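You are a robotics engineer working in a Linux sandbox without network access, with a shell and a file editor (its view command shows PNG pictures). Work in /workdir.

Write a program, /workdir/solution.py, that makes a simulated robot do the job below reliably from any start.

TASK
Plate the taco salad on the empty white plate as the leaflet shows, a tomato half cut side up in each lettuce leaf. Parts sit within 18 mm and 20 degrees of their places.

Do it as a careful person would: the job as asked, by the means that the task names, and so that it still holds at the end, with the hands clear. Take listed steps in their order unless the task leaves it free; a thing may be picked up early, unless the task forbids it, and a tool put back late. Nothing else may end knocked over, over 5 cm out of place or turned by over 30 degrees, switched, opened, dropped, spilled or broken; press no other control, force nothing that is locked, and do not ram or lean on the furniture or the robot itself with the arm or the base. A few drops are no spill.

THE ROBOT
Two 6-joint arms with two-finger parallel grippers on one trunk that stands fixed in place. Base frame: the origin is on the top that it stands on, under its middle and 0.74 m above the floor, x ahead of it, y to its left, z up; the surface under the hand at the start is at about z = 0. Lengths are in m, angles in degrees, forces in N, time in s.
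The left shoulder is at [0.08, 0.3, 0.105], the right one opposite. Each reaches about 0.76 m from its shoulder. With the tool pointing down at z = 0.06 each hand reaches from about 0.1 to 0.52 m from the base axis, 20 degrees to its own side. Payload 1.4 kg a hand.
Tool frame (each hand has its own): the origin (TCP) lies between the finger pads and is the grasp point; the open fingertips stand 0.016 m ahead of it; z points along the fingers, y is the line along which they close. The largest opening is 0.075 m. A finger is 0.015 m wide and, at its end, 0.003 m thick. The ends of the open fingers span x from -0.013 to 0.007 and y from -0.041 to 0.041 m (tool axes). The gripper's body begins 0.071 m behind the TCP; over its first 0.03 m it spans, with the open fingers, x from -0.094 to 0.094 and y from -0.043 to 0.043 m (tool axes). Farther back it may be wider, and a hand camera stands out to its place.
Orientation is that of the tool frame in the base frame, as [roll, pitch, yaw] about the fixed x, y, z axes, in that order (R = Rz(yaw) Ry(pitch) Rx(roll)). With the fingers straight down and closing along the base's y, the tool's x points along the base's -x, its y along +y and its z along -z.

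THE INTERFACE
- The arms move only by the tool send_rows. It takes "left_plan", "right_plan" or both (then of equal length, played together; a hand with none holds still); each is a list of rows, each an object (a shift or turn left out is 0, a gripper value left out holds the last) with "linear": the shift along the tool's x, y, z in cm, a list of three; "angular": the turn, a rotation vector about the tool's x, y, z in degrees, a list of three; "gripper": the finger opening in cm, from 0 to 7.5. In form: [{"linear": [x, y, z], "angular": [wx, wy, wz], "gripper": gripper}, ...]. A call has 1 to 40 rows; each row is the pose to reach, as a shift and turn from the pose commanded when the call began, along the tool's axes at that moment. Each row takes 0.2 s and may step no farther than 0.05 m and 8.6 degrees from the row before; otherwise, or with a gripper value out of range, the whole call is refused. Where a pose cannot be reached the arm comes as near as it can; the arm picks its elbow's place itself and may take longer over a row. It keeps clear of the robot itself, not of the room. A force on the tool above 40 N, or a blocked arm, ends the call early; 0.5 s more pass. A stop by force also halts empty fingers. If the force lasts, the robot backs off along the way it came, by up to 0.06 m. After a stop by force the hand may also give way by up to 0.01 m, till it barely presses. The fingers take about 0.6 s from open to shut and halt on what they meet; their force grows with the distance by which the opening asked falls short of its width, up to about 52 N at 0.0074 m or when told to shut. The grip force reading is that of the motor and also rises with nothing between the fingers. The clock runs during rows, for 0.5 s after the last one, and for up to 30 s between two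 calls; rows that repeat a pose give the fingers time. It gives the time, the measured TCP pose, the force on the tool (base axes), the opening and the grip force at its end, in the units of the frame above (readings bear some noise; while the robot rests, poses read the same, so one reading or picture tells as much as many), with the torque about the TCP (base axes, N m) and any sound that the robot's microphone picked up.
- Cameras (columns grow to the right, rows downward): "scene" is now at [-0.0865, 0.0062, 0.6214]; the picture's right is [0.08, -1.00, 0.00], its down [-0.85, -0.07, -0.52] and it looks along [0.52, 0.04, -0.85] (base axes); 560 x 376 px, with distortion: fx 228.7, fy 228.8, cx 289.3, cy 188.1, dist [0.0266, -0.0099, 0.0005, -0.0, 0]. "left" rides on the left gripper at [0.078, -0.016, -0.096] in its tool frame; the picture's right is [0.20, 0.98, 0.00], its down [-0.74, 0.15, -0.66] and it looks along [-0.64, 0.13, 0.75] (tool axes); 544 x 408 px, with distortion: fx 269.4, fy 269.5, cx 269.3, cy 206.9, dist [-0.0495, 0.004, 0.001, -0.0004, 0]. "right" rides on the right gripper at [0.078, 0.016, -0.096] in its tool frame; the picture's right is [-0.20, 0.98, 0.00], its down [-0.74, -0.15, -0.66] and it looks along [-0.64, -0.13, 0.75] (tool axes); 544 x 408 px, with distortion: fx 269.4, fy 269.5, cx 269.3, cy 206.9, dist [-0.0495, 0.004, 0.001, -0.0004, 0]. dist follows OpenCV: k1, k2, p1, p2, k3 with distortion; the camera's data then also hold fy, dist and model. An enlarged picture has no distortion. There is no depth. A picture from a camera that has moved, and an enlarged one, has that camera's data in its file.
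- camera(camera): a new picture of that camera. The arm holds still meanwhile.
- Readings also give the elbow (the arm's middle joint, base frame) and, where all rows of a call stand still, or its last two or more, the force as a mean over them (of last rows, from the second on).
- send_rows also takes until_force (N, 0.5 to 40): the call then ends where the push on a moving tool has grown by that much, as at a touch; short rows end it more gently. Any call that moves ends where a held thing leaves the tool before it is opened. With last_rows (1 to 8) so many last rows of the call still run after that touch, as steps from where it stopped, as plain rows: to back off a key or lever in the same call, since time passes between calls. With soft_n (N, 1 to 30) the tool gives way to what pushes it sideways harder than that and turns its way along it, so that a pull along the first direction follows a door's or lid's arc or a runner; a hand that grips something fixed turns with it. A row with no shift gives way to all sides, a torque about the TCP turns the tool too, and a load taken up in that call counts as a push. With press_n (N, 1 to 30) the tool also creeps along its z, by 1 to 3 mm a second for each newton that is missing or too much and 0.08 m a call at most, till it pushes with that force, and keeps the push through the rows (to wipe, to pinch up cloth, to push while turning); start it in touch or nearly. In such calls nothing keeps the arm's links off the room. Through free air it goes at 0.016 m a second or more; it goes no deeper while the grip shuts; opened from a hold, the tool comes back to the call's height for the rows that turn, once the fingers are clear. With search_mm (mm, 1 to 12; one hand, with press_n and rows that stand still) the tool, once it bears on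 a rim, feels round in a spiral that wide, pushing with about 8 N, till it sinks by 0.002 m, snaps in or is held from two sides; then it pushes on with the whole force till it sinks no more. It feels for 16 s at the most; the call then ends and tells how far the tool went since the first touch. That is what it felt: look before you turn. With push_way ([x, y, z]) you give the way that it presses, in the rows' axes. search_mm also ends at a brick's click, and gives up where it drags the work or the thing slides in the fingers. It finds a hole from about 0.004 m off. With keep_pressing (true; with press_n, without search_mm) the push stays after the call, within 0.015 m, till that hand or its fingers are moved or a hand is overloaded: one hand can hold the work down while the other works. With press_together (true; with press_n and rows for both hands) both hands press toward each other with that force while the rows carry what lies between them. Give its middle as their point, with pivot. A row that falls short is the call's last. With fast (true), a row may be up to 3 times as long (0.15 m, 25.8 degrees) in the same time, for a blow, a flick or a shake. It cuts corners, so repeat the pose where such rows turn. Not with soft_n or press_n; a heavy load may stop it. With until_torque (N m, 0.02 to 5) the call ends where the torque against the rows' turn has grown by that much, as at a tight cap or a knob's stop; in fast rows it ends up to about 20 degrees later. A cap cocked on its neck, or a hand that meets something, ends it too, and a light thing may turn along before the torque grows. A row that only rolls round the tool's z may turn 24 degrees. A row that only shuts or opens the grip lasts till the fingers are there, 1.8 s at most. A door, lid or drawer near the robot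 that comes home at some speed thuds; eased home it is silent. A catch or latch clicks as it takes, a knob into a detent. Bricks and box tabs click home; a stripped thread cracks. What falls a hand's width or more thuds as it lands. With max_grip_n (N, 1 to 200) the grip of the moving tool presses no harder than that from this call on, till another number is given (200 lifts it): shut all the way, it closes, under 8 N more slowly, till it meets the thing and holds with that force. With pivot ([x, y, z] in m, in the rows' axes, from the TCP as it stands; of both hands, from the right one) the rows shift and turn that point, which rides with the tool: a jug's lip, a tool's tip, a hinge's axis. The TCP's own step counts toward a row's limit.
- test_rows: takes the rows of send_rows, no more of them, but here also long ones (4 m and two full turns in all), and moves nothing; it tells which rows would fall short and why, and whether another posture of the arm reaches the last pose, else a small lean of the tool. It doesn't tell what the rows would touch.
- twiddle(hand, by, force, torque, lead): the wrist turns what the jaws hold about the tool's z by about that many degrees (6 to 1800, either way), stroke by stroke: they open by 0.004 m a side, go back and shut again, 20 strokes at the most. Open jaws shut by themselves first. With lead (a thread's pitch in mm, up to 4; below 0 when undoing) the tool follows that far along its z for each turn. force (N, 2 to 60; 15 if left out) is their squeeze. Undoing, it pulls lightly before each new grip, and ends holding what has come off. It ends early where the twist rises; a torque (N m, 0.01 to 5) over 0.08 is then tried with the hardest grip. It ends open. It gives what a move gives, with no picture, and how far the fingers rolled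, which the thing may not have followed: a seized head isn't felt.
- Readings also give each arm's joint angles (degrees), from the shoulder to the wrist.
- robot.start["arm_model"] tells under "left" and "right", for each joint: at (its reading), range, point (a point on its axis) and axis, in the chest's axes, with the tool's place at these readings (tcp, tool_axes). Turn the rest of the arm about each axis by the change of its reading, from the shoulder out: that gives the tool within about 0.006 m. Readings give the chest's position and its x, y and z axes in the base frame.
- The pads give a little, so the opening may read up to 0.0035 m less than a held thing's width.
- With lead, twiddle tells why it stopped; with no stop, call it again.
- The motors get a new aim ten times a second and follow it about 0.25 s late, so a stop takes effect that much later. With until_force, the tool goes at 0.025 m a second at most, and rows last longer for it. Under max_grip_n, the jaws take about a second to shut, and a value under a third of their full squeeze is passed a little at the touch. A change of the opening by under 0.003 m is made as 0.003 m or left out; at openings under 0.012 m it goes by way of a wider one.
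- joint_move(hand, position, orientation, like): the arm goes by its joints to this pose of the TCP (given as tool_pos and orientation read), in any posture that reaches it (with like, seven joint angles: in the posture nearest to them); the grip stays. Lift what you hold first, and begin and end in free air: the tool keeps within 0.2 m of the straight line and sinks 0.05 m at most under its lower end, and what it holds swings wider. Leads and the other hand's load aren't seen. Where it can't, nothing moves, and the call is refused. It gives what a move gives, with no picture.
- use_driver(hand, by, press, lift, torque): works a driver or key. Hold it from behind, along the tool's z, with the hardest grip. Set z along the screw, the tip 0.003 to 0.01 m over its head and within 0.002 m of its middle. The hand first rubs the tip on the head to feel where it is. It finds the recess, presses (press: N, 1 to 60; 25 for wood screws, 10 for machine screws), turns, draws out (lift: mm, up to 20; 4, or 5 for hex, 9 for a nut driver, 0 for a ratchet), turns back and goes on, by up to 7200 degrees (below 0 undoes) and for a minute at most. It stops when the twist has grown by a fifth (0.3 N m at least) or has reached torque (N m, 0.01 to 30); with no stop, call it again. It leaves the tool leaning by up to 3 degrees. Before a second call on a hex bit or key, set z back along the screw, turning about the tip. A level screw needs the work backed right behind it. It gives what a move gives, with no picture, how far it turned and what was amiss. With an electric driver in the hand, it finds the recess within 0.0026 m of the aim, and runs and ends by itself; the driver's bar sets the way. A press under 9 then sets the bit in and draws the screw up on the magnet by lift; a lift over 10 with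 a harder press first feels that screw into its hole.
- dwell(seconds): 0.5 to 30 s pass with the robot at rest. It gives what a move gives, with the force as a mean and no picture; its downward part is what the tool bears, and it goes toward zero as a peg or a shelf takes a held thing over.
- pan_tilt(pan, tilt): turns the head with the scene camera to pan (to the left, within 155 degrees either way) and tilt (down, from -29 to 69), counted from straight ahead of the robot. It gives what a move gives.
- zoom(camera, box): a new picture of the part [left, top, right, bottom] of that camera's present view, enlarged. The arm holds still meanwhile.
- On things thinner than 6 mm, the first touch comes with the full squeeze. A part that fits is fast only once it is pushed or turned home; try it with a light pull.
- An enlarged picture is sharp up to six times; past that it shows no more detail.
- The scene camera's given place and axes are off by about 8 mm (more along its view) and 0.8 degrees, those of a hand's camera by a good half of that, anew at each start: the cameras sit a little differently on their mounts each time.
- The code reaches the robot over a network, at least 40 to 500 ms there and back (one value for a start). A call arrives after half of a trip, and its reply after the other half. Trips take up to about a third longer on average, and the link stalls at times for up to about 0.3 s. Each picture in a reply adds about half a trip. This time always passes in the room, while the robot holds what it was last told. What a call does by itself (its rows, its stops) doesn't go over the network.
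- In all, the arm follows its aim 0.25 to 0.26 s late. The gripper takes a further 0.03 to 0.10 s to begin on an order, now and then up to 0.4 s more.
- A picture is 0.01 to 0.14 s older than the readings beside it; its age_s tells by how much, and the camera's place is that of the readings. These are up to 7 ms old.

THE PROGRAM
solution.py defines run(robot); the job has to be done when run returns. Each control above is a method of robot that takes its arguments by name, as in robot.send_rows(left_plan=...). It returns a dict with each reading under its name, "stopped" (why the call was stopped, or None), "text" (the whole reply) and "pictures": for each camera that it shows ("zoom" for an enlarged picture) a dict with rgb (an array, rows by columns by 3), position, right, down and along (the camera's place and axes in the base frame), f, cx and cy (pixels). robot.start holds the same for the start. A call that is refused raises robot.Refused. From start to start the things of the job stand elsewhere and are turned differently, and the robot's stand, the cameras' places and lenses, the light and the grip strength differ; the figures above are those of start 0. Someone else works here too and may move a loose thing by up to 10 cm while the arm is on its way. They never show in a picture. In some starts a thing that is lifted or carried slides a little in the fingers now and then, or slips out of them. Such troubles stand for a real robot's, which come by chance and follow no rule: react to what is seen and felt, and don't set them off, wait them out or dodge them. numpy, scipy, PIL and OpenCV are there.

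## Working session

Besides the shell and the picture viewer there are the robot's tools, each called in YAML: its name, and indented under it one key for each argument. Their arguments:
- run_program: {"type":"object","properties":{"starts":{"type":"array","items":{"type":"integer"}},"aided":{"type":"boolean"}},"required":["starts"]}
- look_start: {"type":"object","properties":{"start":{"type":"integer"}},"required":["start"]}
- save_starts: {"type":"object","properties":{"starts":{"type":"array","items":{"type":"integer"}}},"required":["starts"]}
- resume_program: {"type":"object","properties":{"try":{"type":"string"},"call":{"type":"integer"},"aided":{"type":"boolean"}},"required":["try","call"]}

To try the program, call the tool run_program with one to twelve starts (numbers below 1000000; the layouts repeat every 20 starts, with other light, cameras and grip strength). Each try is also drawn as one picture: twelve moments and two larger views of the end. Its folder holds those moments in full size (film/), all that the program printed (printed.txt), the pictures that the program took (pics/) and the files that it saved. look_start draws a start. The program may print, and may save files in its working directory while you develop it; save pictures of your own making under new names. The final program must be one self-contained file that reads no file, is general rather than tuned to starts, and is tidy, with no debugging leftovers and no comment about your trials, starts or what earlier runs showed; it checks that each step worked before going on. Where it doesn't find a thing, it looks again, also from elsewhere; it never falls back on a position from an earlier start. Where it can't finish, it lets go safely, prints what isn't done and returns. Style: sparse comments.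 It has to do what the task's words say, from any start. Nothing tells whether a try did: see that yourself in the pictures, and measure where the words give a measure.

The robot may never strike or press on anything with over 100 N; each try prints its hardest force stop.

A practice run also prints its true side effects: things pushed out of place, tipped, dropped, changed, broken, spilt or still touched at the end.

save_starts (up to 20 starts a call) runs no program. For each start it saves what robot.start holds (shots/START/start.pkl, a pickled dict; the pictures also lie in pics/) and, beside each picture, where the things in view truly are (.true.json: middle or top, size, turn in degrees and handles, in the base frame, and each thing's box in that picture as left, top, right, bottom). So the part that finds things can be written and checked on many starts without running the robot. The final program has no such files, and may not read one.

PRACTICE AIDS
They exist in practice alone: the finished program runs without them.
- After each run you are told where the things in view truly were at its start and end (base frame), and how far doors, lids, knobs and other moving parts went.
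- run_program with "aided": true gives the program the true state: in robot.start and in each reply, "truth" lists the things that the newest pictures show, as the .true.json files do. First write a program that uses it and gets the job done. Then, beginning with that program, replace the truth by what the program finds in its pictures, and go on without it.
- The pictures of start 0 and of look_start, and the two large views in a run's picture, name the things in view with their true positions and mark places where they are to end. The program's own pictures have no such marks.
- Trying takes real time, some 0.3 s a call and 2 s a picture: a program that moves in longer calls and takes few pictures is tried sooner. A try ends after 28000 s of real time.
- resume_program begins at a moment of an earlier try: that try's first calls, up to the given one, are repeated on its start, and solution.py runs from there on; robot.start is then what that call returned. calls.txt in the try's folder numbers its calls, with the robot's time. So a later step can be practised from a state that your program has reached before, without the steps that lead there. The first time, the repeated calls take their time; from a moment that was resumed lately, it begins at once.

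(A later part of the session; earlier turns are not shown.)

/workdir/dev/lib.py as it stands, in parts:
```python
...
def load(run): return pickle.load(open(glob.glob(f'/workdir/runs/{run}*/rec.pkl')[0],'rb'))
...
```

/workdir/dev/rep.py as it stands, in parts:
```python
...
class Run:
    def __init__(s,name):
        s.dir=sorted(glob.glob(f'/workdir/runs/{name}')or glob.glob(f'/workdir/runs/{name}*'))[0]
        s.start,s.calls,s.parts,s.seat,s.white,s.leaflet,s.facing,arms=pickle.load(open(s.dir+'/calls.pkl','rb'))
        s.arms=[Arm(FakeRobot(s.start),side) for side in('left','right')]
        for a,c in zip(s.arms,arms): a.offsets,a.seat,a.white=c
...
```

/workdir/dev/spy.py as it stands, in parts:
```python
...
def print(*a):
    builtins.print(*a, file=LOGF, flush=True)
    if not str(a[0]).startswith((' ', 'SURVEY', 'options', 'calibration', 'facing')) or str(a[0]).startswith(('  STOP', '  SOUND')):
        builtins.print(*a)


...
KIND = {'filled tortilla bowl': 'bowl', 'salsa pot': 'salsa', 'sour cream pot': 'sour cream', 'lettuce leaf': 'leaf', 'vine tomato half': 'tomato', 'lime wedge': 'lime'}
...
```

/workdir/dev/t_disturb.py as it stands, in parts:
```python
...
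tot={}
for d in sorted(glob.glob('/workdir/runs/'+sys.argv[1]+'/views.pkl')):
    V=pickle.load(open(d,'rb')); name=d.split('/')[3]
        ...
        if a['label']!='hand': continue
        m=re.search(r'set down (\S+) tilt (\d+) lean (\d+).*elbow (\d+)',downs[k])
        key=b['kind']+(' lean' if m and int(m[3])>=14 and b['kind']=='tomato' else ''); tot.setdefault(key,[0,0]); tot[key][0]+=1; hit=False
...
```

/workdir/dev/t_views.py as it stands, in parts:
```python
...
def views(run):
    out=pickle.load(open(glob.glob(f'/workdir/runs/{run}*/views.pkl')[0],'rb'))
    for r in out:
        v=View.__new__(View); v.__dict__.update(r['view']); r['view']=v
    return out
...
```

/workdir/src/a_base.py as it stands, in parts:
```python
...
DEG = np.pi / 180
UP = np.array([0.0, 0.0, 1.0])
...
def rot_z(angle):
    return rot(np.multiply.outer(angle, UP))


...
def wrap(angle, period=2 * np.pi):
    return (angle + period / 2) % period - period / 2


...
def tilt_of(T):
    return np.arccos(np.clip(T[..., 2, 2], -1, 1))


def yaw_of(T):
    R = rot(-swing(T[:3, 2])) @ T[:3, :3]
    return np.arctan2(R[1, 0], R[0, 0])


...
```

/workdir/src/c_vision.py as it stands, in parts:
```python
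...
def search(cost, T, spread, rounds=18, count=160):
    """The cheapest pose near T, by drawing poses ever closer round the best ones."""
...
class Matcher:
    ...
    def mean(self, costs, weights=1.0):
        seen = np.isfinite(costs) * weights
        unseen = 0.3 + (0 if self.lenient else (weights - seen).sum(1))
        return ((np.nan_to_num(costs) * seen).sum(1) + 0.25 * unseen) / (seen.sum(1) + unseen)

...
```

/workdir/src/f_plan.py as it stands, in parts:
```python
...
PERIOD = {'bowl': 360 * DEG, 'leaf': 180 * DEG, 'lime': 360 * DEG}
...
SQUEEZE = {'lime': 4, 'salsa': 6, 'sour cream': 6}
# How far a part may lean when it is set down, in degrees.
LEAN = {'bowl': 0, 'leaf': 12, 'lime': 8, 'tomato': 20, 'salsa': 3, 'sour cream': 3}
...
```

```bash
cd /workdir/dev; cat > t_tom.py <<'E'
from rep import *
import re
# per tomato set-down: truth before / after in the leaf's radial (out) / tangential frame
rows=[]
for d in sorted(glob.glob('/workdir/runs/'+sys.argv[1]+'/views.pkl')):
    V=pickle.load(open(d,'rb')); name=d.split('/')[3]
    L=[l for l in open(d.replace('views.pkl','log.txt')) if l.startswith(('  set down','  put'))]
    downs=[L[i-1] if i and L[i-1].startswith('  set down') else '' for i,l in enumerate(L) if l.startswith('  put')]
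    k=-1
    for a,b in zip(V,V[1:]):
        if b['label']!='put': continue
        k+=1
        if a['label']!='hand' or b['kind']!='tomato': continue
        pl=[t for t in b['truth'] if 'plate' in t['name']]
        if not pl: continue
        pl=np.array(pl[0]['centre'])
        tgt=b['before'][:3,3]
        if not 0.07<np.linalg.norm((tgt-pl)[:2])<0.125: continue
        def near(tr,kind,p):
            c=[t for t in tr if KIND.get(t['name'])==kind]
            return min(c,key=lambda t:np.linalg.norm((t['centre']-p)[:2])) if c else None
        l0,l1,t1=near(a['truth'],'leaf',tgt),near(b['truth'],'leaf',tgt),near(b['truth'],'tomato',tgt)
        if not(l0 and l1 and t1) or np.linalg.norm((l0['centre']-tgt)[:2])>0.03: continue
        out=(np.array(l0['centre'])-pl)*[1,1,0]; r0=np.linalg.norm(out); out/=r0; R=np.array([out,np.cross(UP,out)])
        m=re.search(r'set down (\S+) tilt (\d+) lean (\d+).*elbow (\d+)',downs[k])
        ty=R@b['tool'][:3,1]; tz=R@b['tool'][:3,2]; tx=R@b['tool'][:3,0]
        row=np.r_[r0*1e3,R@(np.array(l1['centre'])-l0['centre'])*1e3,R@(np.array(t1['centre'])-l0['centre'])*1e3,R@(np.array(t1['centre'])-l1['centre'])*1e3]
        rows.append(row)
        print(name[4:],b['side'][0],'r0 %.0f leafmove %s tom-leaf0 %s tom-leaf1 %s'%(row[0],row[1:3].round(),row[3:5].round(),row[5:7].round()),m.groups() if m else '','y',ty.round(1),'z',tz.round(1),'x',tx.round(1))
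rows=np.array(rows); print(rows.mean(0),rows.std(0))
E
python t_tom.py '07[79]_*'
```

```text
start53 r r0 90 leafmove [0. 0.] tom-leaf0 [-1. -1.] tom-leaf1 [-1. -1.] ('0.4', '11', '0', '68') y [-0. -1.] z [-0.2 -0. ] x [ 1. -0.]
start53 r r0 95 leafmove [-3. -7.] tom-leaf0 [ -0. -13.] tom-leaf1 [ 3. -6.] ('6.1', '22', '14', '45') y [0. 1.] z [0.4 0.2] x [-0.9  0.1]
start53 l r0 96 leafmove [2. 1.] tom-leaf0 [5. 2.] tom-leaf1 [3. 1.] ('0.3', '0', '0', '124') y [-0. -1.] z [0. 0.] x [ 1. -0.]
start54 r r0 95 leafmove [0. 0.] tom-leaf0 [3. 1.] tom-leaf1 [3. 1.] ('0.6', '0', '0', '54') y [-0. -1.] z [-0.1  0. ] x [ 1. -0.]
start54 r r0 91 leafmove [ 6. -3.] tom-leaf0 [ 6. -4.] tom-leaf1 [-1. -1.] ('4.6', '8', '28', '45') y [-0.1 -1. ] z [0.  0.2] x [ 1.  -0.1]
start54 l r0 94 leafmove [ 1. -1.] tom-leaf0 [-0. -3.] tom-leaf1 [-1. -2.] ('0.1', '1', '0', '54') y [0. 1.] z [ 0.1 -0. ] x [-1.  0.]
start56 r r0 93 leafmove [ 1. -0.] tom-leaf0 [ 1. -2.] tom-leaf1 [ 1. -1.] ('0.0', '1', '0', '89') y [ 0. -1.] z [-0.  0.] x [1. 0.]
start56 r r0 91 leafmove [0. 0.] tom-leaf0 [1. 0.] tom-leaf1 [1. 0.] ('0.4', '11', '0', '51') y [-0.  1.] z [0.2 0. ] x [-1. -0.]
start56 r r0 95 leafmove [ 1. -1.] tom-leaf0 [-0. -4.] tom-leaf1 [-2. -4.] ('2.1', '18', '14', '51') y [-0.  1.] z [0.3 0.1] x [-0.9 -0. ]
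start60 r r0 90 leafmove [0. 1.] tom-leaf0 [3. 1.] tom-leaf1 [2. 0.] ('0.0', '0', '0', '89') y [ 0. -1.] z [0. 0.] x [1. 0.]
start60 r r0 94 leafmove [0. 0.] tom-leaf0 [-3.  0.] tom-leaf1 [-3.  0.] ('1.6', '16', '14', '61') y [-0.  1.] z [ 0.3 -0. ] x [-1. -0.]
start60 r r0 95 leafmove [-1. -0.] tom-leaf0 [-5. -4.] tom-leaf1 [-4. -4.] ('2.8', '14', '28', '48') y [0. 1.] z [ 0.3 -0. ] x [-1. -0.]
start61 r r0 95 leafmove [ 1. -1.] tom-leaf0 [ 3. -3.] tom-leaf1 [ 2. -2.] ('0.1', '1', '0', '88') y [0. 1.] z [ 0. -0.] x [-1.  0.]
start61 r r0 92 leafmove [-0. -4.] tom-leaf0 [  3. -12.] tom-leaf1 [ 3. -8.] ('0.8', '14', '14', '49') y [0. 1.] z [0.3 0. ] x [-1.  0.]
start61 r r0 95 leafmove [-2. -3.] tom-leaf0 [-1. -5.] tom-leaf1 [ 1. -2.] ('2.2', '14', '14', '41') y [0.1 1. ] z [ 0.3 -0.1] x [-1.  0.]
start62 r r0 92 leafmove [ 1. -5.] tom-leaf0 [  0. -10.] tom-leaf1 [-1. -5.] ('0.1', '1', '0', '99') y [0. 1.] z [0. 0.] x [-1.  0.]
start62 r r0 93 leafmove [ 0. -1.] tom-leaf0 [ 2. -6.] tom-leaf1 [ 2. -5.] ('0.5', '10', '0', '56') y [-0.  1.] z [0.2 0. ] x [-1. -0.]
start62 r r0 95 leafmove [ 1. -2.] tom-leaf0 [ 0. -8.] tom-leaf1 [-1. -6.] ('1.0', '21', '0', '66') y [-0.  1.] z [0.3 0. ] x [-0.9 -0. ]
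start62 l r0 92 leafmove [1. 4.] tom-leaf0 [4. 8.] tom-leaf1 [2. 4.] ('0.4', '6', '14', '104') y [-0.1  1. ] z [ 0.1 -0. ] x [-1.  -0.1]
start63 r r0 95 leafmove [ 1. -4.] tom-leaf0 [ 2. -5.] tom-leaf1 [ 1. -2.] ('0.0', '0', '0', '71') y [0. 1.] z [0. 0.] x [-1.  0.]
start63 r r0 96 leafmove [-1. -1.] tom-leaf0 [ 0. -4.] tom-leaf1 [ 1. -3.] ('6.8', '24', '14', '45') y [-0.3  0.9] z [0.4 0.2] x [-0.9 -0.2]
start63 l r0 94 leafmove [2. 1.] tom-leaf0 [2. 1.] tom-leaf1 [0. 0.] ('0.2', '0', '0', '103') y [-0.  1.] z [ 0. -0.] x [-1. -0.]
start65 r r0 95 leafmove [ 1. -0.] tom-leaf0 [ 0. -2.] tom-leaf1 [-1. -2.] ('0.0', '0', '0', '72') y [-0. -1.] z [ 0. -0.] x [ 1. -0.]
start65 r r0 94 leafmove [-1. -3.] tom-leaf0 [-4. -3.] tom-leaf1 [-3.  0.] ('2.4', '20', '14', '42') y [-0.  1.] z [0.4 0. ] x [-0.9 -0. ]
start65 r r0 97 leafmove [ 1. -2.] tom-leaf0 [-1. -5.] tom-leaf1 [-2. -3.] ('13.8', '31', '14', '59') y [-0.1  1. ] z [ 0.5 -0. ] x [-0.9 -0.1]
start67 r r0 89 leafmove [-1.  3.] tom-leaf0 [-1.  4.] tom-leaf1 [0. 1.] ('0.0', '1', '0', '88') y [0.1 1. ] z [ 0. -0.] x [-1.   0.1]
start67 r r0 97 leafmove [0. 0.] tom-leaf0 [ 3. -0.] tom-leaf1 [ 3. -0.] ('1.7', '14', '14', '44') y [0. 1.] z [0.3 0. ] x [-1.  0.]
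start67 r r0 95 leafmove [2. 1.] tom-leaf0 [5. 1.] tom-leaf1 [3. 0.] ('1.3', '21', '0', '48') y [0. 1.] z [ 0.4 -0. ] x [-0.9  0. ]
start68 r r0 89 leafmove [-1. -1.] tom-leaf0 [-2. -2.] tom-leaf1 [-1. -2.] ('0.0', '1', '0', '69') y [-0.  1.] z [0. 0.] x [-1. -0.]
start68 r r0 94 leafmove [ 0. -1.] tom-leaf0 [-3. -1.] tom-leaf1 [-3.  0.] ('2.9', '30', '14', '35') y [-0.  1.] z [0.5 0.1] x [-0.8  0. ]
start68 l r0 93 leafmove [2. 1.] tom-leaf0 [1. 1.] tom-leaf1 [-1.  1.] ('0.0', '0', '0', '98') y [0. 1.] z [0. 0.] x [-1.  0.]
start70 r r0 95 leafmove [0. 0.] tom-leaf0 [ 1. -1.] tom-leaf1 [ 1. -1.] ('0.0', '1', '0', '70') y [-0.  1.] z [ 0. -0.] x [-1. -0.]
start70 r r0 94 leafmove [ 1. -0.] tom-leaf0 [ 1. -1.] tom-leaf1 [-0. -1.] ('2.6', '24', '14', '42') y [-0.3  1. ] z [0.4 0.2] x [-0.9 -0.2]
start70 l r0 94 leafmove [ 4. -1.] tom-leaf0 [ 4. -2.] tom-leaf1 [ 0. -1.] ('0.6', '0', '0', '101') y [0. 1.] z [-0.  0.] x [-1.  0.]
start72 r r0 90 leafmove [-1.  2.] tom-leaf0 [-2.  4.] tom-leaf1 [-1.  3.] ('0.0', '0', '0', '92') y [0. 1.] z [ 0. -0.] x [-1.  0.]
start72 r r0 91 leafmove [0. 0.] tom-leaf0 [1. 2.] tom-leaf1 [1. 2.] ('0.2', '11', '0', '52') y [0. 1.] z [0.2 0. ] x [-1.  0.]
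start72 r r0 94 leafmove [3. 0.] tom-leaf0 [2. 3.] tom-leaf1 [-1.  3.] ('2.2', '18', '14', '48') y [-0.  1.] z [0.3 0.1] x [-0.9  0. ]
start64 r r0 93 leafmove [1. 1.] tom-leaf0 [2. 2.] tom-leaf1 [1. 2.] ('1.1', '1', '0', '67') y [0. 1.] z [0. 0.] x [-1.  0.]
start64 r r0 96 leafmove [1. 4.] tom-leaf0 [ 1. 10.] tom-leaf1 [-0.  6.] ('13.6', '25', '10', '47') y [-0.3  0.9] z [0.4 0.3] x [-0.9 -0.2]
start64 l r0 94 leafmove [ 3. -2.] tom-leaf0 [ 1. -3.] tom-leaf1 [-2. -1.] ('2.4', '0', '0', '100') y [0. 1.] z [0. 0.] x [-1.  0.]
start66 r r0 97 leafmove [0. 0.] tom-leaf0 [-0. -1.] tom-leaf1 [-0. -1.] ('1.6', '1', '0', '53') y [0.1 1. ] z [-0.   0.1] x [-1.   0.1]
start66 l r0 95 leafmove [2. 1.] tom-leaf0 [1. 3.] tom-leaf1 [-1.  3.] ('1.5', '0', '0', '101') y [0.1 1. ] z [0. 0.] x [-1.   0.1]
start66 l r0 95 leafmove [1. 2.] tom-leaf0 [-1.  3.] tom-leaf1 [-2.  1.] ('1.6', '10', '0', '77') y [0. 1.] z [ 0.2 -0. ] x [-1.  0.]
start69 r r0 94 leafmove [0. 0.] tom-leaf0 [2. 1.] tom-leaf1 [2. 1.] ('1.0', '1', '0', '70') y [0.1 1. ] z [0. 0.] x [-1.   0.1]
start69 r r0 93 leafmove [0. 0.] tom-leaf0 [-1. -4.] tom-leaf1 [-1. -4.] ('5.8', '30', '10', '41') y [0. 1.] z [0.5 0. ] x [-0.8  0. ]
start69 l r0 90 leafmove [0. 0.] tom-leaf0 [-0.  1.] tom-leaf1 [-0.  1.] ('1.8', '10', '10', '96') y [0. 1.] z [0.2 0.1] x [-1.  0.]
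start71 r r0 90 leafmove [0. 0.] tom-leaf0 [ 1. -0.] tom-leaf1 [ 1. -0.] ('0.9', '1', '0', '104') y [0. 1.] z [ 0. -0.] x [-1.  0.]
start71 r r0 93 leafmove [0. 0.] tom-leaf0 [ 1. -2.] tom-leaf1 [ 1. -2.] ('0.8', '0', '0', '51') y [-0.  1.] z [0.1 0.1] x [-1.  0.]
start71 r r0 95 leafmove [2. 1.] tom-leaf0 [0. 0.] tom-leaf1 [-2. -1.] ('7.3', '25', '27', '83') y [0. 1.] z [ 0.4 -0. ] x [-0.9  0. ]
start73 l r0 93 leafmove [-1.  8.] tom-leaf0 [ 3. 13.] tom-leaf1 [3. 5.] ('4.7', '1', '10', '90') y [0.3 1. ] z [-0.  0.] x [-1.   0.3]
start73 r r0 96 leafmove [ 3. -4.] tom-leaf0 [ 4. -7.] tom-leaf1 [ 2. -3.] ('4.8', '23', '10', '44') y [0.1 1. ] z [0.4 0.2] x [-0.9  0.1]
start73 l r0 94 leafmove [0. 5.] tom-leaf0 [-0. 10.] tom-leaf1 [-1.  5.] ('1.8', '0', '0', '122') y [0. 1.] z [ 0. -0.] x [-1.  0.]
start74 l r0 92 leafmove [-0.  1.] tom-leaf0 [2. 3.] tom-leaf1 [2. 2.] ('0.9', '0', '0', '83') y [0. 1.] z [0. 0.] x [-1.  0.]
start74 r r0 93 leafmove [-1. -2.] tom-leaf0 [ 3. -1.] tom-leaf1 [4. 1.] ('5.1', '10', '20', '45') y [-0.  1.] z [0.  0.2] x [-1. -0.]
start74 l r0 97 leafmove [0. 1.] tom-leaf0 [ 1. -0.] tom-leaf1 [ 0. -1.] ('1.3', '4', '10', '60') y [0. 1.] z [ 0.1 -0. ] x [-1.  0.]
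start75 r r0 95 leafmove [0. 0.] tom-leaf0 [ 1. -1.] tom-leaf1 [ 1. -1.] ('1.0', '1', '0', '70') y [0. 1.] z [0. 0.] x [-1.  0.]
start75 r r0 97 leafmove [ 0. -2.] tom-leaf0 [ 2. -2.] tom-leaf1 [2. 0.] ('9.4', '23', '10', '45') y [-0.  1.] z [0.4 0.2] x [-0.9  0. ]
start75 r r0 94 leafmove [ 2. -0.] tom-leaf0 [ 3. -1.] tom-leaf1 [ 0. -1.] ('10.6', '32', '10', '41') y [-0.1  1. ] z [ 0.6 -0. ] x [-0.8 -0.1]
start77 r r0 93 leafmove [-1. -2.] tom-leaf0 [-0. -7.] tom-leaf1 [ 0. -5.] ('1.2', '1', '0', '73') y [-0.  1.] z [ 0. -0.] x [-1. -0.]
start77 r r0 97 leafmove [ 2. -4.] tom-leaf0 [ 3. -7.] tom-leaf1 [ 1. -3.] ('3.9', '22', '10', '38') y [0. 1.] z [0.4 0.2] x [-0.9  0.1]
start77 l r0 95 leafmove [ 1. -2.] tom-leaf0 [ 2. -4.] tom-leaf1 [ 1. -2.] ('0.8', '0', '0', '102') y [-0.  1.] z [0. 0.] x [-1. -0.]
start78 r r0 92 leafmove [-0. -3.] tom-leaf0 [-1. -7.] tom-leaf1 [-1. -4.] ('1.3', '1', '0', '84') y [-0.  1.] z [ 0. -0.] x [-1. -0.]
start78 r r0 95 leafmove [ 1. -1.] tom-leaf0 [1. 5.] tom-leaf1 [0. 6.] ('4.4', '14', '10', '35') y [-0.  1.] z [0.2 0.2] x [-1.  0.]
start78 l r0 94 leafmove [-0. -2.] tom-leaf0 [-1. -5.] tom-leaf1 [-1. -3.] ('0.9', '0', '0', '112') y [-0.1  1. ] z [0. 0.] x [-1.  -0.1]
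start79 r r0 89 leafmove [ 2. -2.] tom-leaf0 [ 3. -3.] tom-leaf1 [ 2. -2.] ('1.4', '1', '0', '111') y [-0.  1.] z [ 0. -0.] x [-1. -0.]
start79 r r0 94 leafmove [0. 0.] tom-leaf0 [ 1. -1.] tom-leaf1 [ 1. -1.] ('0.9', '1', '0', '62') y [-0.  1.] z [0. 0.] x [-1. -0.]
start79 r r0 94 leafmove [0. 0.] tom-leaf0 [ 1. -3.] tom-leaf1 [ 1. -3.] ('1.6', '11', '0', '63') y [-0.  1.] z [0.2 0. ] x [-1. -0.]
start82 r r0 97 leafmove [ 2. -3.] tom-leaf0 [ 4. -7.] tom-leaf1 [ 2. -4.] ('0.8', '0', '0', '98') y [-0.  1.] z [ 0. -0.] x [-1. -0.]
start82 r r0 93 leafmove [ 1. -5.] tom-leaf0 [  4. -10.] tom-leaf1 [ 3. -5.] ('2.0', '11', '0', '57') y [0. 1.] z [0.2 0. ] x [-1.  0.]
start82 r r0 94 leafmove [-1. -1.] tom-leaf0 [-3. -7.] tom-leaf1 [-2. -5.] ('2.2', '14', '0', '54') y [-0.3  0.9] z [ 0.2 -0.1] x [-0.9 -0.3]
start94 l r0 94 leafmove [0. 0.] tom-leaf0 [1. 0.] tom-leaf1 [1. 0.] ('1.3', '4', '10', '74') y [0. 1.] z [ 0. -0.] x [-1.  0.]
start94 r r0 91 leafmove [ 1. -0.] tom-leaf0 [4. 4.] tom-leaf1 [2. 4.] ('1.5', '10', '0', '48') y [-0.  1.] z [0.  0.2] x [-1. -0.]
start94 l r0 92 leafmove [ 1. -1.] tom-leaf0 [ 1. -3.] tom-leaf1 [ 1. -1.] ('0.9', '0', '0', '59') y [-0.  1.] z [ 0. -0.] x [-1. -0.]
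[93.7  0.6 -0.6  1.  -1.4  0.4 -0.8] [2.1 1.4 2.3 2.1 4.7 1.7 2.8]
```

```bash
cd /workdir; cat src/b_arm.py
```

```text
# -------------------------------------------------------------------- arms

TOUCH = 0.45


class Trouble(Exception):
    pass


class OutOfReach(Trouble):
    pass


def finger_points(opening, side):
    """The corners of a finger's sections, from its tip to its root."""
    z = np.r_[0.016, 0.006, np.arange(-0.004, -0.045, -0.005), -0.052, -0.06]
    back = np.interp(z, (-0.06, -0.036, -0.004, 0.016), (-0.052, -0.039, -0.02, -0.008))
    front = np.interp(z, (-0.06, -0.047, -0.004, 0.016), (0.014, 0.011, 0.007, 0.006))
    thick = np.interp(z, (-0.06, -0.016, 0.016), (0.023, 0.007, 0.003))
    corners = (back, 0 * z), (back, thick), ((back + front) / 2, thick), (front, thick), (front, 0 * z)
    return np.vstack([np.c_[x, side * (opening / 2 + out), z] for x, out in corners])


RAIL = np.array([[x, y, -0.071] for x in np.linspace(-0.09, 0.016, 5) for y in (-0.06, 0, 0.06)])
BODY = np.vstack([RAIL] + [[[x, y, z] for y in (-0.032, 0, 0.032)]
                           for x, z in ((0.066, -0.08), (0.1, -0.1), (-0.125, -0.15), (-0.16, -0.15))])


def rows_for(poses, shift, turn):
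    """How many rows of this length each step between these poses takes."""
    steps = inv(poses[:-1]) @ poses[1:]
    return np.maximum(np.linalg.norm(steps[:, :3, 3], axis=1) / shift, turn_from(np.eye(4), steps) / turn)


class Head:
    """The scene camera."""

    def __init__(self, robot):
        self.robot, self.seat, self.white, self.view = robot, np.eye(4), None, None

    def look(self):
        self.view = View(self.robot.camera(camera='scene')['pictures']['scene'], self.white)
        self.view.T = self.view.given @ self.seat
        return self.view

    def zoom(self, points):
        view = View(self.robot.zoom(camera='scene', box=self.view.box(points))['pictures']['zoom'], self.white)
        view.T = self.view.given @ self.seat @ inv(self.view.given) @ view.given
        return view


class Arm:
    """One arm. Poses given to it and read from it are true ones, by its calibration."""

    def __init__(self, robot, side):
        self.robot, self.side = robot, side
        self.chain = Chain(robot.start, side)
        self.outward = np.sign(self.chain.base[1])
        self.offsets, self.errors = np.zeros(6), []
        self.take(robot.start)
        self.aim = self.read
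        self.lens = View(robot.start['pictures'][side])
        self.mount = self.lens.T = inv(self.read) @ self.lens.given
        self.seat, self.white = np.eye(4), None
        self.reserve = 4 * DEG
        self.parked = False

    def take(self, reply):
        R = Rotation.from_euler('xyz', reply[self.side + '_orientation'], degrees=True).as_matrix()
        self.read = pose(R, reply[self.side + '_tool_pos'])
        self.width, self.squeeze = reply[self.side + '_gripper_width'], reply[self.side + '_grasp_force']
        self.reply = reply  #D

    def true_pose(self, read, offsets):
        q = self.chain.inverse(read)
        return self.chain.forward(q + offsets) @ inv(self.chain.forward(q)) @ read

    def error_at(self, T):
        """What the calibration is off by here, going by the errors seen nearby."""
        return sum((np.multiply.outer(np.exp(-((T[..., :2, 3] - spot) ** 2).sum(-1) / 0.2 ** 2), error)
                    for spot, error in self.errors), np.zeros(3))

    def correct(self, error):
        """Notes that the hand is this far from where it was reckoned."""
        self.errors.append((self.true_pose(self.read, self.offsets)[:2, 3], error))

    def reckon(self, read):
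        T = self.true_pose(read, self.offsets)
        return shifted(T, self.error_at(T))

    @property
    def tool(self):
        return self.reckon(self.read)

    def settle(self):
        """Waits till the arm has stopped swaying."""
        for _ in range(5):
            before = self.read
            self.take(self.robot.dwell(seconds=0.5))
            if np.linalg.norm((self.read - before)[:3, 3]) < 0.0015:
                return

    def look(self, points=None):
        """A view from the hand, enlarged on these points if any are given."""
        self.settle()
        if points is None:
            picture = self.robot.camera(camera=self.side)['pictures'][self.side]
        else:
            box = self.lens.box(apply(inv(self.tool @ self.seat), points))
            picture = self.robot.zoom(camera=self.side, box=box)['pictures']['zoom']
        view = View(picture, self.white)
        view.T, view.height_doubt = self.tool @ self.seat @ inv(self.read) @ view.given, 0.005
        if self.white is not None:
            own = view.cover(apply(self.tool, RAIL))
            for side in (-1, 1):
                own |= view.cover(apply(self.tool, finger_points(self.width, side)))
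            dark = (blurred(view.rgb, 0.8) / self.white).max(2) < 0.3
            view.blocked = grown(grown(own, view.focal[0] / 40) & dark, view.focal[0] / 130)
        return view

    def slack(self, T):
        """How far the wrist and the elbow, and how far all joints, stay from their limits. A straight arm sways."""
        q = self.chain.inverse(shifted(T, -self.error_at(T)))
        stretch = np.minimum(self.chain.limits[3, 1] - np.maximum(q[..., 3], q[..., 3] - self.offsets[3] - DEG),
                             (q[..., 2] - 20 * DEG) / 3) - self.reserve
        rest = np.minimum(self.chain.margin(q), self.chain.margin(q - self.offsets)) - 3 * DEG
        return stretch, np.minimum(stretch, rest)

    def leaned(self, T):
        """The poses T, leaned outward just as far as the wrist needs to reach them."""
        result = T.reshape(-1, 4, 4).copy()
        for _ in range(110):
            short = self.slack(result)[0] < 0
            if not short.any():
                break
            axis = heading(self.chain.azimuth(result[short]) - np.pi / 2)
            result[short, :3, :3] = rot(axis * DEG / 2) @ result[short, :3, :3]
        return result.reshape(T.shape)

    def between(self, A, B):
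        """Close-set poses from A to B, along a line that keeps off the arm's foot."""
        t = np.linspace(0, 1, 60)
        ends = []
        for T in (A, B):
            x, y, z = T[:3, 3] - self.chain.base
            local = pose(rot_z(-np.arctan2(y, x)) @ T[:3, :3] @ DOWN)
            ends.append(np.r_[np.arctan2(y, x), np.hypot(x, y), z, yaw_of(local), swing(local[:3, 2])])
        (a0, r0), (a1, r1) = ends[0][:2], ends[1][:2]
        mix = ends[0] + np.outer(t, ends[1] - ends[0])
        sweep = np.clip(abs(a1 - a0), 1e-4, 3.0)
        radius = r0 * r1 * np.sin(sweep) / (r0 * np.sin(t * sweep) + r1 * np.sin((1 - t) * sweep))
        radius = np.maximum(radius, min(r0, r1, 0.26))
        R = rot_z(mix[:, 0]) @ rot(mix[:, 4:]) @ rot_z(mix[:, 3]) @ DOWN
        return pose(R, self.chain.base + heading(mix[:, 0]) * radius[:, None] + np.outer(mix[:, 2], UP))

    def rows(self, poses):
        steps = inv(self.aim) @ np.array(poses)
        turns = rotvec(steps[:, :3, :3])
        for before, turn in zip(turns, turns[1:]):
            if np.linalg.norm(turn - before) > np.pi:
                turn *= 1 - 2 * np.pi / np.linalg.norm(turn)
        return [{'linear': (T[:3, 3] * 100).tolist(), 'angular': np.degrees(turn).tolist()}
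                for T, turn in zip(steps, turns)]

    def send(self, poses, grip=None, **options):
        """Plays these poses, given as the motors read them. Tells whether all were played."""
        for first in range(0, len(poses), 40):
            rows = self.rows(poses[first:first + 40])
            if grip is not None:
                rows = [dict(row, gripper=float(np.clip(grip * 100, 0, 7.5))) for row in rows]
            reply = self.robot.send_rows(**{self.side + '_plan': rows}, **options)
            self.take(reply)
            if reply['stopped'] or 'out of reach' in reply['text']:
                log('  SHORT', [line for line in reply['text'].split('\n') if 'out of reach' in line])  #D
                self.aim = self.read
                return False
            self.aim = poses[first + len(rows) - 1]
        return True

    def trace(self, goals):
        """Close-set poses through these goals, and the joints' readings at them."""
        starts = (self.reckon(self.aim), *goals)
        path = self.leaned(np.concatenate([self.between(A, B) for A, B in zip(starts, goals)]))
        error = self.error_at(shifted(path, -self.error_at(path)))
        return path, self.chain.inverse(shifted(path, -error)) - self.offsets

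    def reaches(self, *goals):
        """Whether the arm gets through these poses without meeting the robot."""
        q = self.trace(goals)[1]
        rows = self.rows([self.chain.forward(row) for row in q[np.linspace(0, len(q) - 1, 36).astype(int)]])
        return 'fall short' not in self.robot.test_rows(**{self.side + '_plan': rows})['text']

    def move(self, *goals, speed=0.2, grip=None):
        """Goes through these poses with a soft start and stop. Tells whether it got there."""
        path, q = self.trace(goals)
        elbow = np.abs(np.diff(q[:, 2])) / np.sin(q[1:, 2].clip(0.3, np.pi / 2)) / (0.8 * speed)
        along = np.r_[0, np.cumsum(np.maximum(rows_for(path, 0.2 * speed, 7.5 * DEG), elbow) + 1e-9)]
        self.parked = False
        for count in range(int(along[-1]) + 3, 2 * int(along[-1]) + 20):
            pace = np.minimum(1, np.minimum(0.4 * (np.arange(count) + 1), 0.25 * (count - np.arange(count))))
            marks = np.cumsum(pace) / pace.sum() * along[-1]
            joints = np.stack([np.interp(marks, along, joint) for joint in q.T], 1)
            poses = np.array([self.aim] + [self.chain.forward(row) for row in joints])
            if rows_for(poses, 0.049, 8.4 * DEG).max() < 1:
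                break
        return self.send(poses[1:], grip)

    def approach(self, goal, back):
        """Comes slowly onto the goal, taking out the error that shows shortly before it. It presses on nothing."""
        near = shifted(goal, back)
        if not self.move(near, speed=0.1):
            return False
        self.settle()
        miss = self.tool[:3, 3] - near[:3, 3]
        log('  miss', miss * 1e3, np.degrees(rotvec(self.tool[:3, :3] @ near[:3, :3].T)), level=2)  #D
        if turn_from(near, self.tool) > 8 * DEG:
            self.reserve += 2 * DEG
            return False
        if np.linalg.norm(miss) > 0.018 or not self.move(shifted(goal, -miss), speed=0.04):
            return False
        rest = self.tool[:3, 3] - goal[:3, 3]
        log('  at', rest * 1e3, self.reply[self.side + '_contact_force'], self.reply['stopped'], level=2)  #D
        if np.hypot(*rest[:2]) > 0.007 or rest[2] > 0.012:
            log('  blocked', rest * 1e3)  #D
            self.move(shifted(self.tool, 0.001 * UP - miss), speed=0.04)
            return False
        if np.abs(rest).max() > 0.0025:
            self.move(shifted(goal, -miss - np.clip(rest, -0.004, 0.004)), speed=0.04)
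            log('  miss', miss * 1e3, rest * 1e3, 'then', (self.tool[:3, 3] - goal[:3, 3]) * 1e3)  #D
        high = self.tool[2, 3] - goal[2, 3]
        if high > 0.0035:
            self.move(shifted(goal, [-miss[0], -miss[1], high + 0.001]), speed=0.04)
            log('  relieved', round(high * 1e3, 1), (self.tool[:3, 3] - goal[:3, 3]) * 1e3)  #D
        return True

    def grip(self, opening, **options):
        self.send([self.aim], opening, **options)

    def pinch(self, width):
        """Closes on soft food by the gripper's least step, begun just off it: a step from a touch would crush it."""
        clear = width + 0.0012
        for steps in (2, 1, 1, 1, 1, 1):
            self.grip(clear + 0.003 * steps)
            for _ in range(steps + 1):
                if self.squeeze < TOUCH:
                    self.grip(self.width - 0.0024)
            if self.squeeze > 1.25:
                return
            log('  touch', self.width * 1e3, self.squeeze)  #D
            clear = self.width + 0.001 + 0.0006 * self.squeeze

    def release(self):
        self.grip(np.clip(self.width + 0.009, 0.016, 0.075))
        self.send([self.aim], max_grip_n=200)

    def folded(self, azimuth, radius=0.17):
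        """A pose over the table with the hand turned sideways, so that it stands out least."""
        return pose(rot_z(azimuth - self.outward * np.pi / 2) @ DOWN,
                    self.chain.base + radius * heading(azimuth) + 0.15 * UP)
```

```bash
cd /workdir/dev; cat t_calls.py; python t_calls.py 079_start73 258 278; cat t_views.py; cat rep.py
```

```text
from rep import *
r=Run(sys.argv[1]); lo,hi=map(int,sys.argv[2:4]); t0=0
for i,(n,k,rep) in enumerate(r.calls):
    if n=='send_rows':
        for a in r.arms:
            if a.side+'_plan' in k:
                rows=k[a.side+'_plan']; P=a.aim@pose(rot(np.radians(rows[-1]['angular'])),np.array(rows[-1]['linear'])/100)
                a.take(rep); a.aim=a.read if rep['stopped'] else P
                if lo<=i+1<=hi: print(i+1,a.side[0],len(rows),f"{rep['time']-t0:.1f}s",'tool',a.tool[:3,3]*1e3,'off',(a.read-a.aim)[:3,3]*1e3,'g',round(rows[-1].get('gripper',-1)*10),f'{a.width*1e3:.1f}/{a.squeeze}','F',rep[a.side+'_contact_force'],'STOP' if rep['stopped'] else '')
        t0=rep['time']
258 l 1 1.5s tool [ 322.5 -181.5   34. ] off [-0.6  0.2 -0.8] g 30 29.3/1.7 F [0.5, -0.6, -0.1] 
259 l 26 6.1s tool [325.6  69.7  74.2] off [-1.  -0.7 -2.5] g -10 29.3/1.3 F [0.8, 0.0, -0.8] 
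262 l 5 3.8s tool [339.   73.4  74.7] off [-1.   0.1  0.3] g -10 29.3/1.0 F [-2.9, 3.0, -0.8] 
263 l 4 1.6s tool [339.   73.4  46. ] off [-1.   0.1  3.2] g -10 29.3/1.3 F [-0.1, 0.7, 0.4] 
265 l 5 3.2s tool [341.2  71.5  31.2] off [ 0.3 -1.7  5.6] g -10 29.3/1.3 F [-0.4, -0.4, 2.5] 
266 l 1 1.3s tool [340.   72.   31.6] off [-0.9 -1.2  6. ] g 38 38.2/0.0 F [0.3, -0.6, 3.5] 
267 l 1 1.0s tool [340.   72.   31.6] off [-0.9 -1.2  6. ] g -10 38.2/0.1 F [0.4, -0.2, 3.0] 
268 l 6 2.0s tool [339.3  72.4  78.4] off [-0.6  0.8 -3.1] g -10 38.4/0.1 F [0.4, -0.1, 0.3] 
269 l 3 1.4s tool [339.9  73.9 102.7] off [ 0.5  1.6 -0.7] g 75 75.0/0.1 F [-0.5, 2.2, -0.7] 
272 l 23 7.4s tool [-35.6 562.2 149.5] off [ 0.2 -0.9 -0.5] g 75 75.0/0.1 F [0.7, 0.5, -1.0] 
from lib import *
def views(run):
    out=pickle.load(open(glob.glob(f'/workdir/runs/{run}*/views.pkl')[0],'rb'))
    for r in out:
        v=View.__new__(View); v.__dict__.update(r['view']); r['view']=v
    return out
def mask_of(M,k): return None if k=='bowl' else M.masks[OUTLINES[k] if k in OUTLINES else LIPS[k][0]]
def crop(v,kind,Ts,txt,mask=None,S=240):
    px=v.project(Part(kind,Ts[0]).points); c=px.mean(0); r=max(np.ptp(px,axis=0).max()*0.8,10); k=S/2/r
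    A=np.array([[k,0,S/2-c[0]*k],[0,k,S/2-c[1]*k]])
    im=cv2.warpAffine(np.ascontiguousarray(v.rgb),A,(S,S)); im=(255*(im/255)**.75).astype(np.uint8)
    if mask is not None:
        m=cv2.warpAffine(mask.astype(np.uint8)*255,A,(S,S))>127
        cv2.drawContours(im,cv2.findContours(m.astype(np.uint8),cv2.RETR_LIST,cv2.CHAIN_APPROX_NONE)[0],-1,(255,255,0),1)
    for T,col in zip(Ts,[(255,0,255),(0,255,255)]):
        sh=RIM if kind=='bowl' else POT_LIPS[0] if kind in LIPS else SHAPES[kind]
        p=(v.project(apply(T,sh))@A[:,:2].T+A[:,2]).astype(np.int32)
        cv2.polylines(im,[p if kind=='bowl' else cv2.convexHull(p)],True,col,1)
    cv2.putText(im,txt,(2,12),0,.45,(255,255,255),1); return im
if __name__=='__main__':
    V=views(sys.argv[1]); ims=[]
    for i,r in enumerate(V):
        if (r['label'] in sys.argv[2].split(',') or str(i) in sys.argv[2].split(',')) and (len(sys.argv)<4 or r['kind'][:4] in sys.argv[3]):
            M=Matcher(r['view'],r['T'][:3,3])
            ims.append(crop(r['view'],r['kind'],[r['T'],r['before']],f"{i} {r['label']} n{r['n']} {r['side'][0]}",mask_of(M,r['kind'])))
    sheet(ims[:24],6,(240,240))
from t_views import *
class Run:
    def __init__(s,name):
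        s.dir=sorted(glob.glob(f'/workdir/runs/{name}')or glob.glob(f'/workdir/runs/{name}*'))[0]
        s.start,s.calls,s.parts,s.seat,s.white,s.leaflet,s.facing,arms=pickle.load(open(s.dir+'/calls.pkl','rb'))
        s.arms=[Arm(FakeRobot(s.start),side) for side in('left','right')]
        for a,c in zip(s.arms,arms): a.offsets,a.seat,a.white=c
    def head(s,n):
        """view of call n (1-based)"""
        full=[View(c[2]['pictures']['scene']) for c in s.calls[:n] if c[0]=='camera' and c[1]['camera']=='scene'][-1]
        v=View(list(s.calls[n-1][2]['pictures'].values())[0],s.white); v.T=full.given@s.seat@inv(full.given)@v.given; return v
    def survey(s,k):
        n,plate,parts=s.parts[k]; i=n
        while s.calls[i-1][0]=='zoom': i-=1
        return [s.head(j) for j in range(i,n+1)],plate,[Part(*p) for p in parts]
def overlay(v,parts,mask=None,k=1.5):
    im=cv2.resize(np.ascontiguousarray(v.rgb),None,fx=k,fy=k,interpolation=cv2.INTER_CUBIC)
    if mask is not None: cv2.drawContours(im,cv2.findContours(cv2.resize(mask.astype(np.uint8),None,fx=k,fy=k,interpolation=cv2.INTER_NEAREST),cv2.RETR_LIST,cv2.CHAIN_APPROX_NONE)[0],-1,(255,255,0),1)
    for p in parts: cv2.polylines(im,[cv2.convexHull(np.clip((v.project(p.points)+.5)*k,-5000,5000).astype(np.int32))],True,(255,0,255),1)
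    return im
```

```bash
cd /workdir/dev; cat > t_fin.py <<'E'
from rep import *
E={}
for d in sorted(glob.glob('/workdir/runs/'+sys.argv[1]+'/calls.pkl')):
    r=Run(d.split('/')[3])
    tr=[c[2]['truth'] for c in r.calls if c[0]=='camera' and c[1]['camera']=='scene' and c[2].get('truth')][-1]
    n,plate,parts=r.parts[-1]
    pl=np.array([t for t in tr if 'plate' in t['name']][0]['centre'])
    F=rot_z(round(r.facing/(15*DEG))*15*DEG); G=rot_z(r.facing)
    for kind,T in parts:
        c=[t for t in tr if KIND.get(t['name'])==kind]
        if not c: continue
        t=min(c,key=lambda t:np.linalg.norm((t['centre']-pl-(T[:3,3]-plate))[:2]))
        e=((T[:3,3]-plate)@G-(t['centre']-pl)@F)[:2]*1e3
        dy=wrap((yaw_of(T)-r.facing)/DEG-(t['yaw']-round(r.facing/(15*DEG))*15),180)
        E.setdefault(kind,[]).append(np.r_[e,dy if kind in PERIOD else 0,tilt_of(T)/DEG-t['tilt']])
for k,v in E.items():
    v=np.array(v); print(k,len(v),'mean',v.mean(0),'std',v.std(0),'max',np.abs(v).max(0), 'maxdist',np.hypot(v[:,0],v[:,1]).max().round(1))
E
python t_fin.py '07[79]_*'; cd ..; grep -n -B3 -A3 "no grasp" runs/079_start71/log.txt | cut -c1-220 | head -120
```

```text
bowl 24 mean [1.  0.6 0.3 0. ] std [1.2 0.7 0.7 0. ] max [2.5 2.1 3.  0. ] maxdist 2.8
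salsa 24 mean [0.6 0.1 0.  0. ] std [0.6 0.6 0.  0. ] max [1.6 1.3 0.  0. ] maxdist 1.7
sour cream 24 mean [1.3 0.3 0.  0. ] std [0.5 0.7 0.  0. ] max [2.7 1.4 0.  0. ] maxdist 3.0
leaf 72 mean [ 0.3  0.5 -0.   0. ] std [1.  1.7 2.3 0. ] max [ 2.7  7.6 11.9  0. ] maxdist 7.7
lime 48 mean [1.8 0.2 0.3 0. ] std [0.6 0.8 1.  0. ] max [3.6 2.3 2.7 0. ] maxdist 3.6
tomato 72 mean [1.3 0.9 0.  8.1] std [0.9 1.5 0.  7.4] max [ 4.8  6.1  0.  17.7] maxdist 6.4
64-  refused 33.6 16
65-  refused 66.1 26
66-  refused 66.2 -7
67:no grasp on the leaf is in reach; looking again
68-SURVEY 228 11  worst leaf 0.48 bow4/3 lea1/3 lea1/4
69-options [(15.6, 68, 'r', False), (28.2, 68, 'l', False)]
70-  hover leaf True (0.45 1.00) shift [-1.9  4.2  2.6] z 2.7 tilt 0 | err [ 4.5 -0.6  2.2] yaw -1 ttilt 0 z 0.011
--
97-SURVEY 320 11  worst leaf 0.51 bow2/4 lea1/3 lea2/5 lea1/4 tom2/2 tom4/2
98-options [(13.2, 68, 'r', False), (16.1, 68, 'r', True)]
99-  hover tomato True (0.48 1.00) shift [  4.7  -3.4 -10.2] z -4.2 tilt 58 | err [ 7.6 -2.9 -4.3] yaw 77 ttilt 47 z 0.011
100:no grasp on the tomato is in reach; looking again
101-SURVEY 329 11  worst leaf 0.62 bow2/4 lea1/3 lea2/6 lea1/4 tom2/2 tom4/2
102-options [(12.7, 68, 'r', False), (16.6, 68, 'r', True)]
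103-  hover tomato True (0.40 1.00) shift [-0.8 -1.4 -7.2] z -1.2 tilt 58 | err [ 2.3 -0.9 -1.5] yaw 83 ttilt 47 z 0.011
104:no grasp on the tomato is in reach; looking again
105-SURVEY 338 11  worst leaf 0.54 bow2/4 lea1/3 lea2/5 lea1/4 tom2/2 tom4/2
106-options [(12.8, 68, 'r', False), (16.7, 68, 'r', True)]
107-  hover tomato True (0.41 1.00) shift [ 0.6  0.7 -9.2] z -3.5 tilt 58 | err [ 3.8  1.2 -3.7] yaw 83 ttilt 47 z 0.011
108:no grasp on the tomato is in reach; looking again
109-SURVEY 347 11  worst bowl 0.37 bow2/4 lea1/3 lea2/4 lea1/4 tom2/2 tom4/2
110-options [(12.9, 68, 'r', False), (16.4, 68, 'r', True)]
111-  hover tomato True (0.42 1.00) shift [-0.7 -0.1 -8.9] z -3.3 tilt 58 | err [ 2.6  0.3 -3.5] yaw 74 ttilt 47 z 0.011
112:no grasp on the tomato is in reach; looking again
113-SURVEY 356 11  worst leaf 0.37 bow2/4 lea1/3 lea2/4 lea1/4 tom2/2 tom4/2
114-options [(12.7, 68, 'r', False), (16.6, 68, 'r', True)]
115-  hover tomato True (0.44 1.00) shift [ 0.6  0.7 -9.7] z -3.9 tilt 58 | err [ 3.7  1.2 -4.1] yaw 82 ttilt 47 z 0.011
116:no grasp on the tomato is in reach; looking again
117-SURVEY 365 11  worst leaf 0.38 bow2/4 lea1/3 lea2/3 lea1/4 tom2/2 tom4/2
118-options [(12.8, 68, 'r', False), (16.3, 68, 'r', True)]
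119-  hover tomato True (0.44 1.00) shift [-0.  -0.2 -9.9] z -4.3 tilt 58 | err [ 3.3  0.2 -4.5] yaw 88 ttilt 47 z 0.011
120:no grasp on the tomato is in reach; looking again
121-SURVEY 374 11  worst bowl 0.37 bow2/4 lea1/3 lea2/3 lea1/4 tom2/2 tom4/2
122-options [(13.0, 68, 'r', False), (16.2, 68, 'r', True)]
123-  hover tomato True (0.19 1.00) shift [-1.7  0.2 -4. ] z 2.3 tilt 50 | err [1.8 0.6 1.3] yaw 53 ttilt 47 z 0.011
```

```bash
cd /workdir; sed -n '44,70p;122,140p' runs/079_start71/log.txt | cut -c1-200; echo ======; grep -n -B3 -A1 "no grasp" runs/079_start74/log.txt | cut -c1-200 | head -60
```

```text
  rim [34, 34] 35 [-1.2  0.8 -0.5]
  put (0.44 1.00) [ 1.8 -1.9  1.8] yaw 0 tilt 0 | err [ 5.7 -2.1  1.3] yaw -0 ttilt 0 z 0.011
SURVEY 167 11  worst leaf 0.82 bow4/3 lea1/4 lea1/3
options [(12.8, 68, 'l', False), (15.3, 68, 'r', False)]
  hover leaf True (0.42 1.00) shift [-1.5  3.   3.5] z 4.3 tilt 0 | err [ 4.1 -0.6  3.8] yaw 1 ttilt 0 z 0.011
  touch 44.0 0.0
  touch 42.1 0.1
  touch 40.0 0.0
  touch 38.1 0.1
  touch 35.9 0.0
  touch 34.0 0.1
  shut False 0.034 0.1 tilt 0 opening 68 elbow 85
the fingers missed the leaf; looking again
  lost leaf [123.6 -79.7  14.8] (4.09 1.00)
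SURVEY 215 11  worst leaf 0.77 bow4/3 lea1/4 lea1/4
options [(8.9, 68, 'l', True), (8.9, 68, 'r', True)]
  refused 0.0 13
  refused 0.3 13
  refused 13.1 14
  refused 25.7 -12
  refused 33.6 16
  refused 66.1 26
  refused 66.2 -7
no grasp on the leaf is in reach; looking again
SURVEY 228 11  worst leaf 0.48 bow4/3 lea1/3 lea1/4
options [(15.6, 68, 'r', False), (28.2, 68, 'l', False)]
  hover leaf True (0.45 1.00) shift [-1.9  4.2  2.6] z 2.7 tilt 0 | err [ 4.5 -0.6  2.2] yaw -1 ttilt 0 z 0.011
options [(13.0, 68, 'r', False), (16.2, 68, 'r', True)]
  hover tomato True (0.19 1.00) shift [-1.7  0.2 -4. ] z 2.3 tilt 50 | err [1.8 0.6 1.3] yaw 53 ttilt 47 z 0.011
  touch 29.2 0.9
  shut True 0.0286 3.0 tilt 9 opening 49 elbow 56
  detour 24 3.99 0.92
  in hand 0.29 [-0.2 -0.5 -0.1] [0.  0.2 0. ] 0.0286 2.2 | err [ 4.5 -4.4  3.1] yaw 47 ttilt 16 z 0.082
  rim [45, 45] 45 [-0.5 -2.1 -0.9]
  set down 7.3 tilt 25 lean 27 off [0.  0.  0.5] elbow 83
  rim [51, 51] 51 [-0.7  0.2  0.4]
  put (0.09 0.35) [-0.4  0.1  0. ] yaw -30 tilt 0 | err [ 3.4 -2.1  0.4] yaw 47 ttilt 0 z 0.017
SURVEY 406 11  worst leaf 0.46 bow2/4 lea1/3 lea3/5 lea1/4 tom2/2 tom5/2 tom4/2
options [(2.3, -156, 'l', False), (2.4, 156, 'l', False)]
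  hover sour cream True (0.08 1.00) shift [ 3.9 -1.   1. ] z 5.1 tilt 0 | err [ 8.6 -2.9 -1.9] yaw -19 ttilt 0 z 0.022
  shut True 0.0435 5.8 tilt 0 opening 67 elbow 132
  detour 15 2.03 0.41
  in hand 0.96 [ 2.3 -0.6  2. ] [-0.1  0.6  0. ] 0.0435 6.1 | err [ 3.1 -1.8  0. ] yaw -19 ttilt 1 z 0.054
  rim [45, 45] 46 [ 1.  -1.4 -0.9]
  set down 0.0 tilt 1 lean 0 off [0. 0. 0.] elbow 94
  rim [64, 64] 64 [-0.3 -1.6  0.3]
======
87-  refused 6.8 15
88-  refused 13.4 22
89-  refused 14.7 37
90:no grasp on the tomato is in reach; looking again
91-SURVEY 288 11  worst leaf 0.47 bow1/5 lea2/3 lea3/3 lea2/5 tom2/4
--
110-  refused 19.3 -5
111-  refused 20.7 5
112-  refused 21.9 -16
113:no grasp on the tomato is in reach; looking again
114-SURVEY 335 11  worst leaf 0.47 bow1/4 lea2/3 lea4/2 lea2/5 tom2/4
--
132-  refused 45.5 -15
133-  refused 47.4 28
134-  refused 54.5 0
135:no grasp on the tomato is in reach; looking again
136-SURVEY 388 11  worst leaf 0.48 bow1/5 lea5/4 lea4/3 lea2/5 tom3/4 tom2/4
--
143-  refused 34.1 -3
144-  refused 39.6 5
145-  refused 46.3 2
146:no grasp on the tomato is in reach; looking again
147-SURVEY 400 11  worst bowl 0.46 bow1/5 lea5/4 lea4/3 lea2/5 tom3/4 tom3/2
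--
154-  refused 68.0 -21
155-  refused 74.6 -3
156-  refused 75.3 1
157:no grasp on the tomato is in reach; looking again
158-SURVEY 412 11  worst bowl 0.46 bow1/5 lea5/4 lea4/2 lea2/5 tom3/4 tom2/4
--
160-  refused 65.9 3
161-  refused 67.6 15
162-  refused 75.3 2
163:no grasp on the tomato is in reach; looking again
164-SURVEY 419 11  worst bowl 0.46 bow1/5 lea6/4 lea4/3 lea2/5 tom3/2 tom2/4
```

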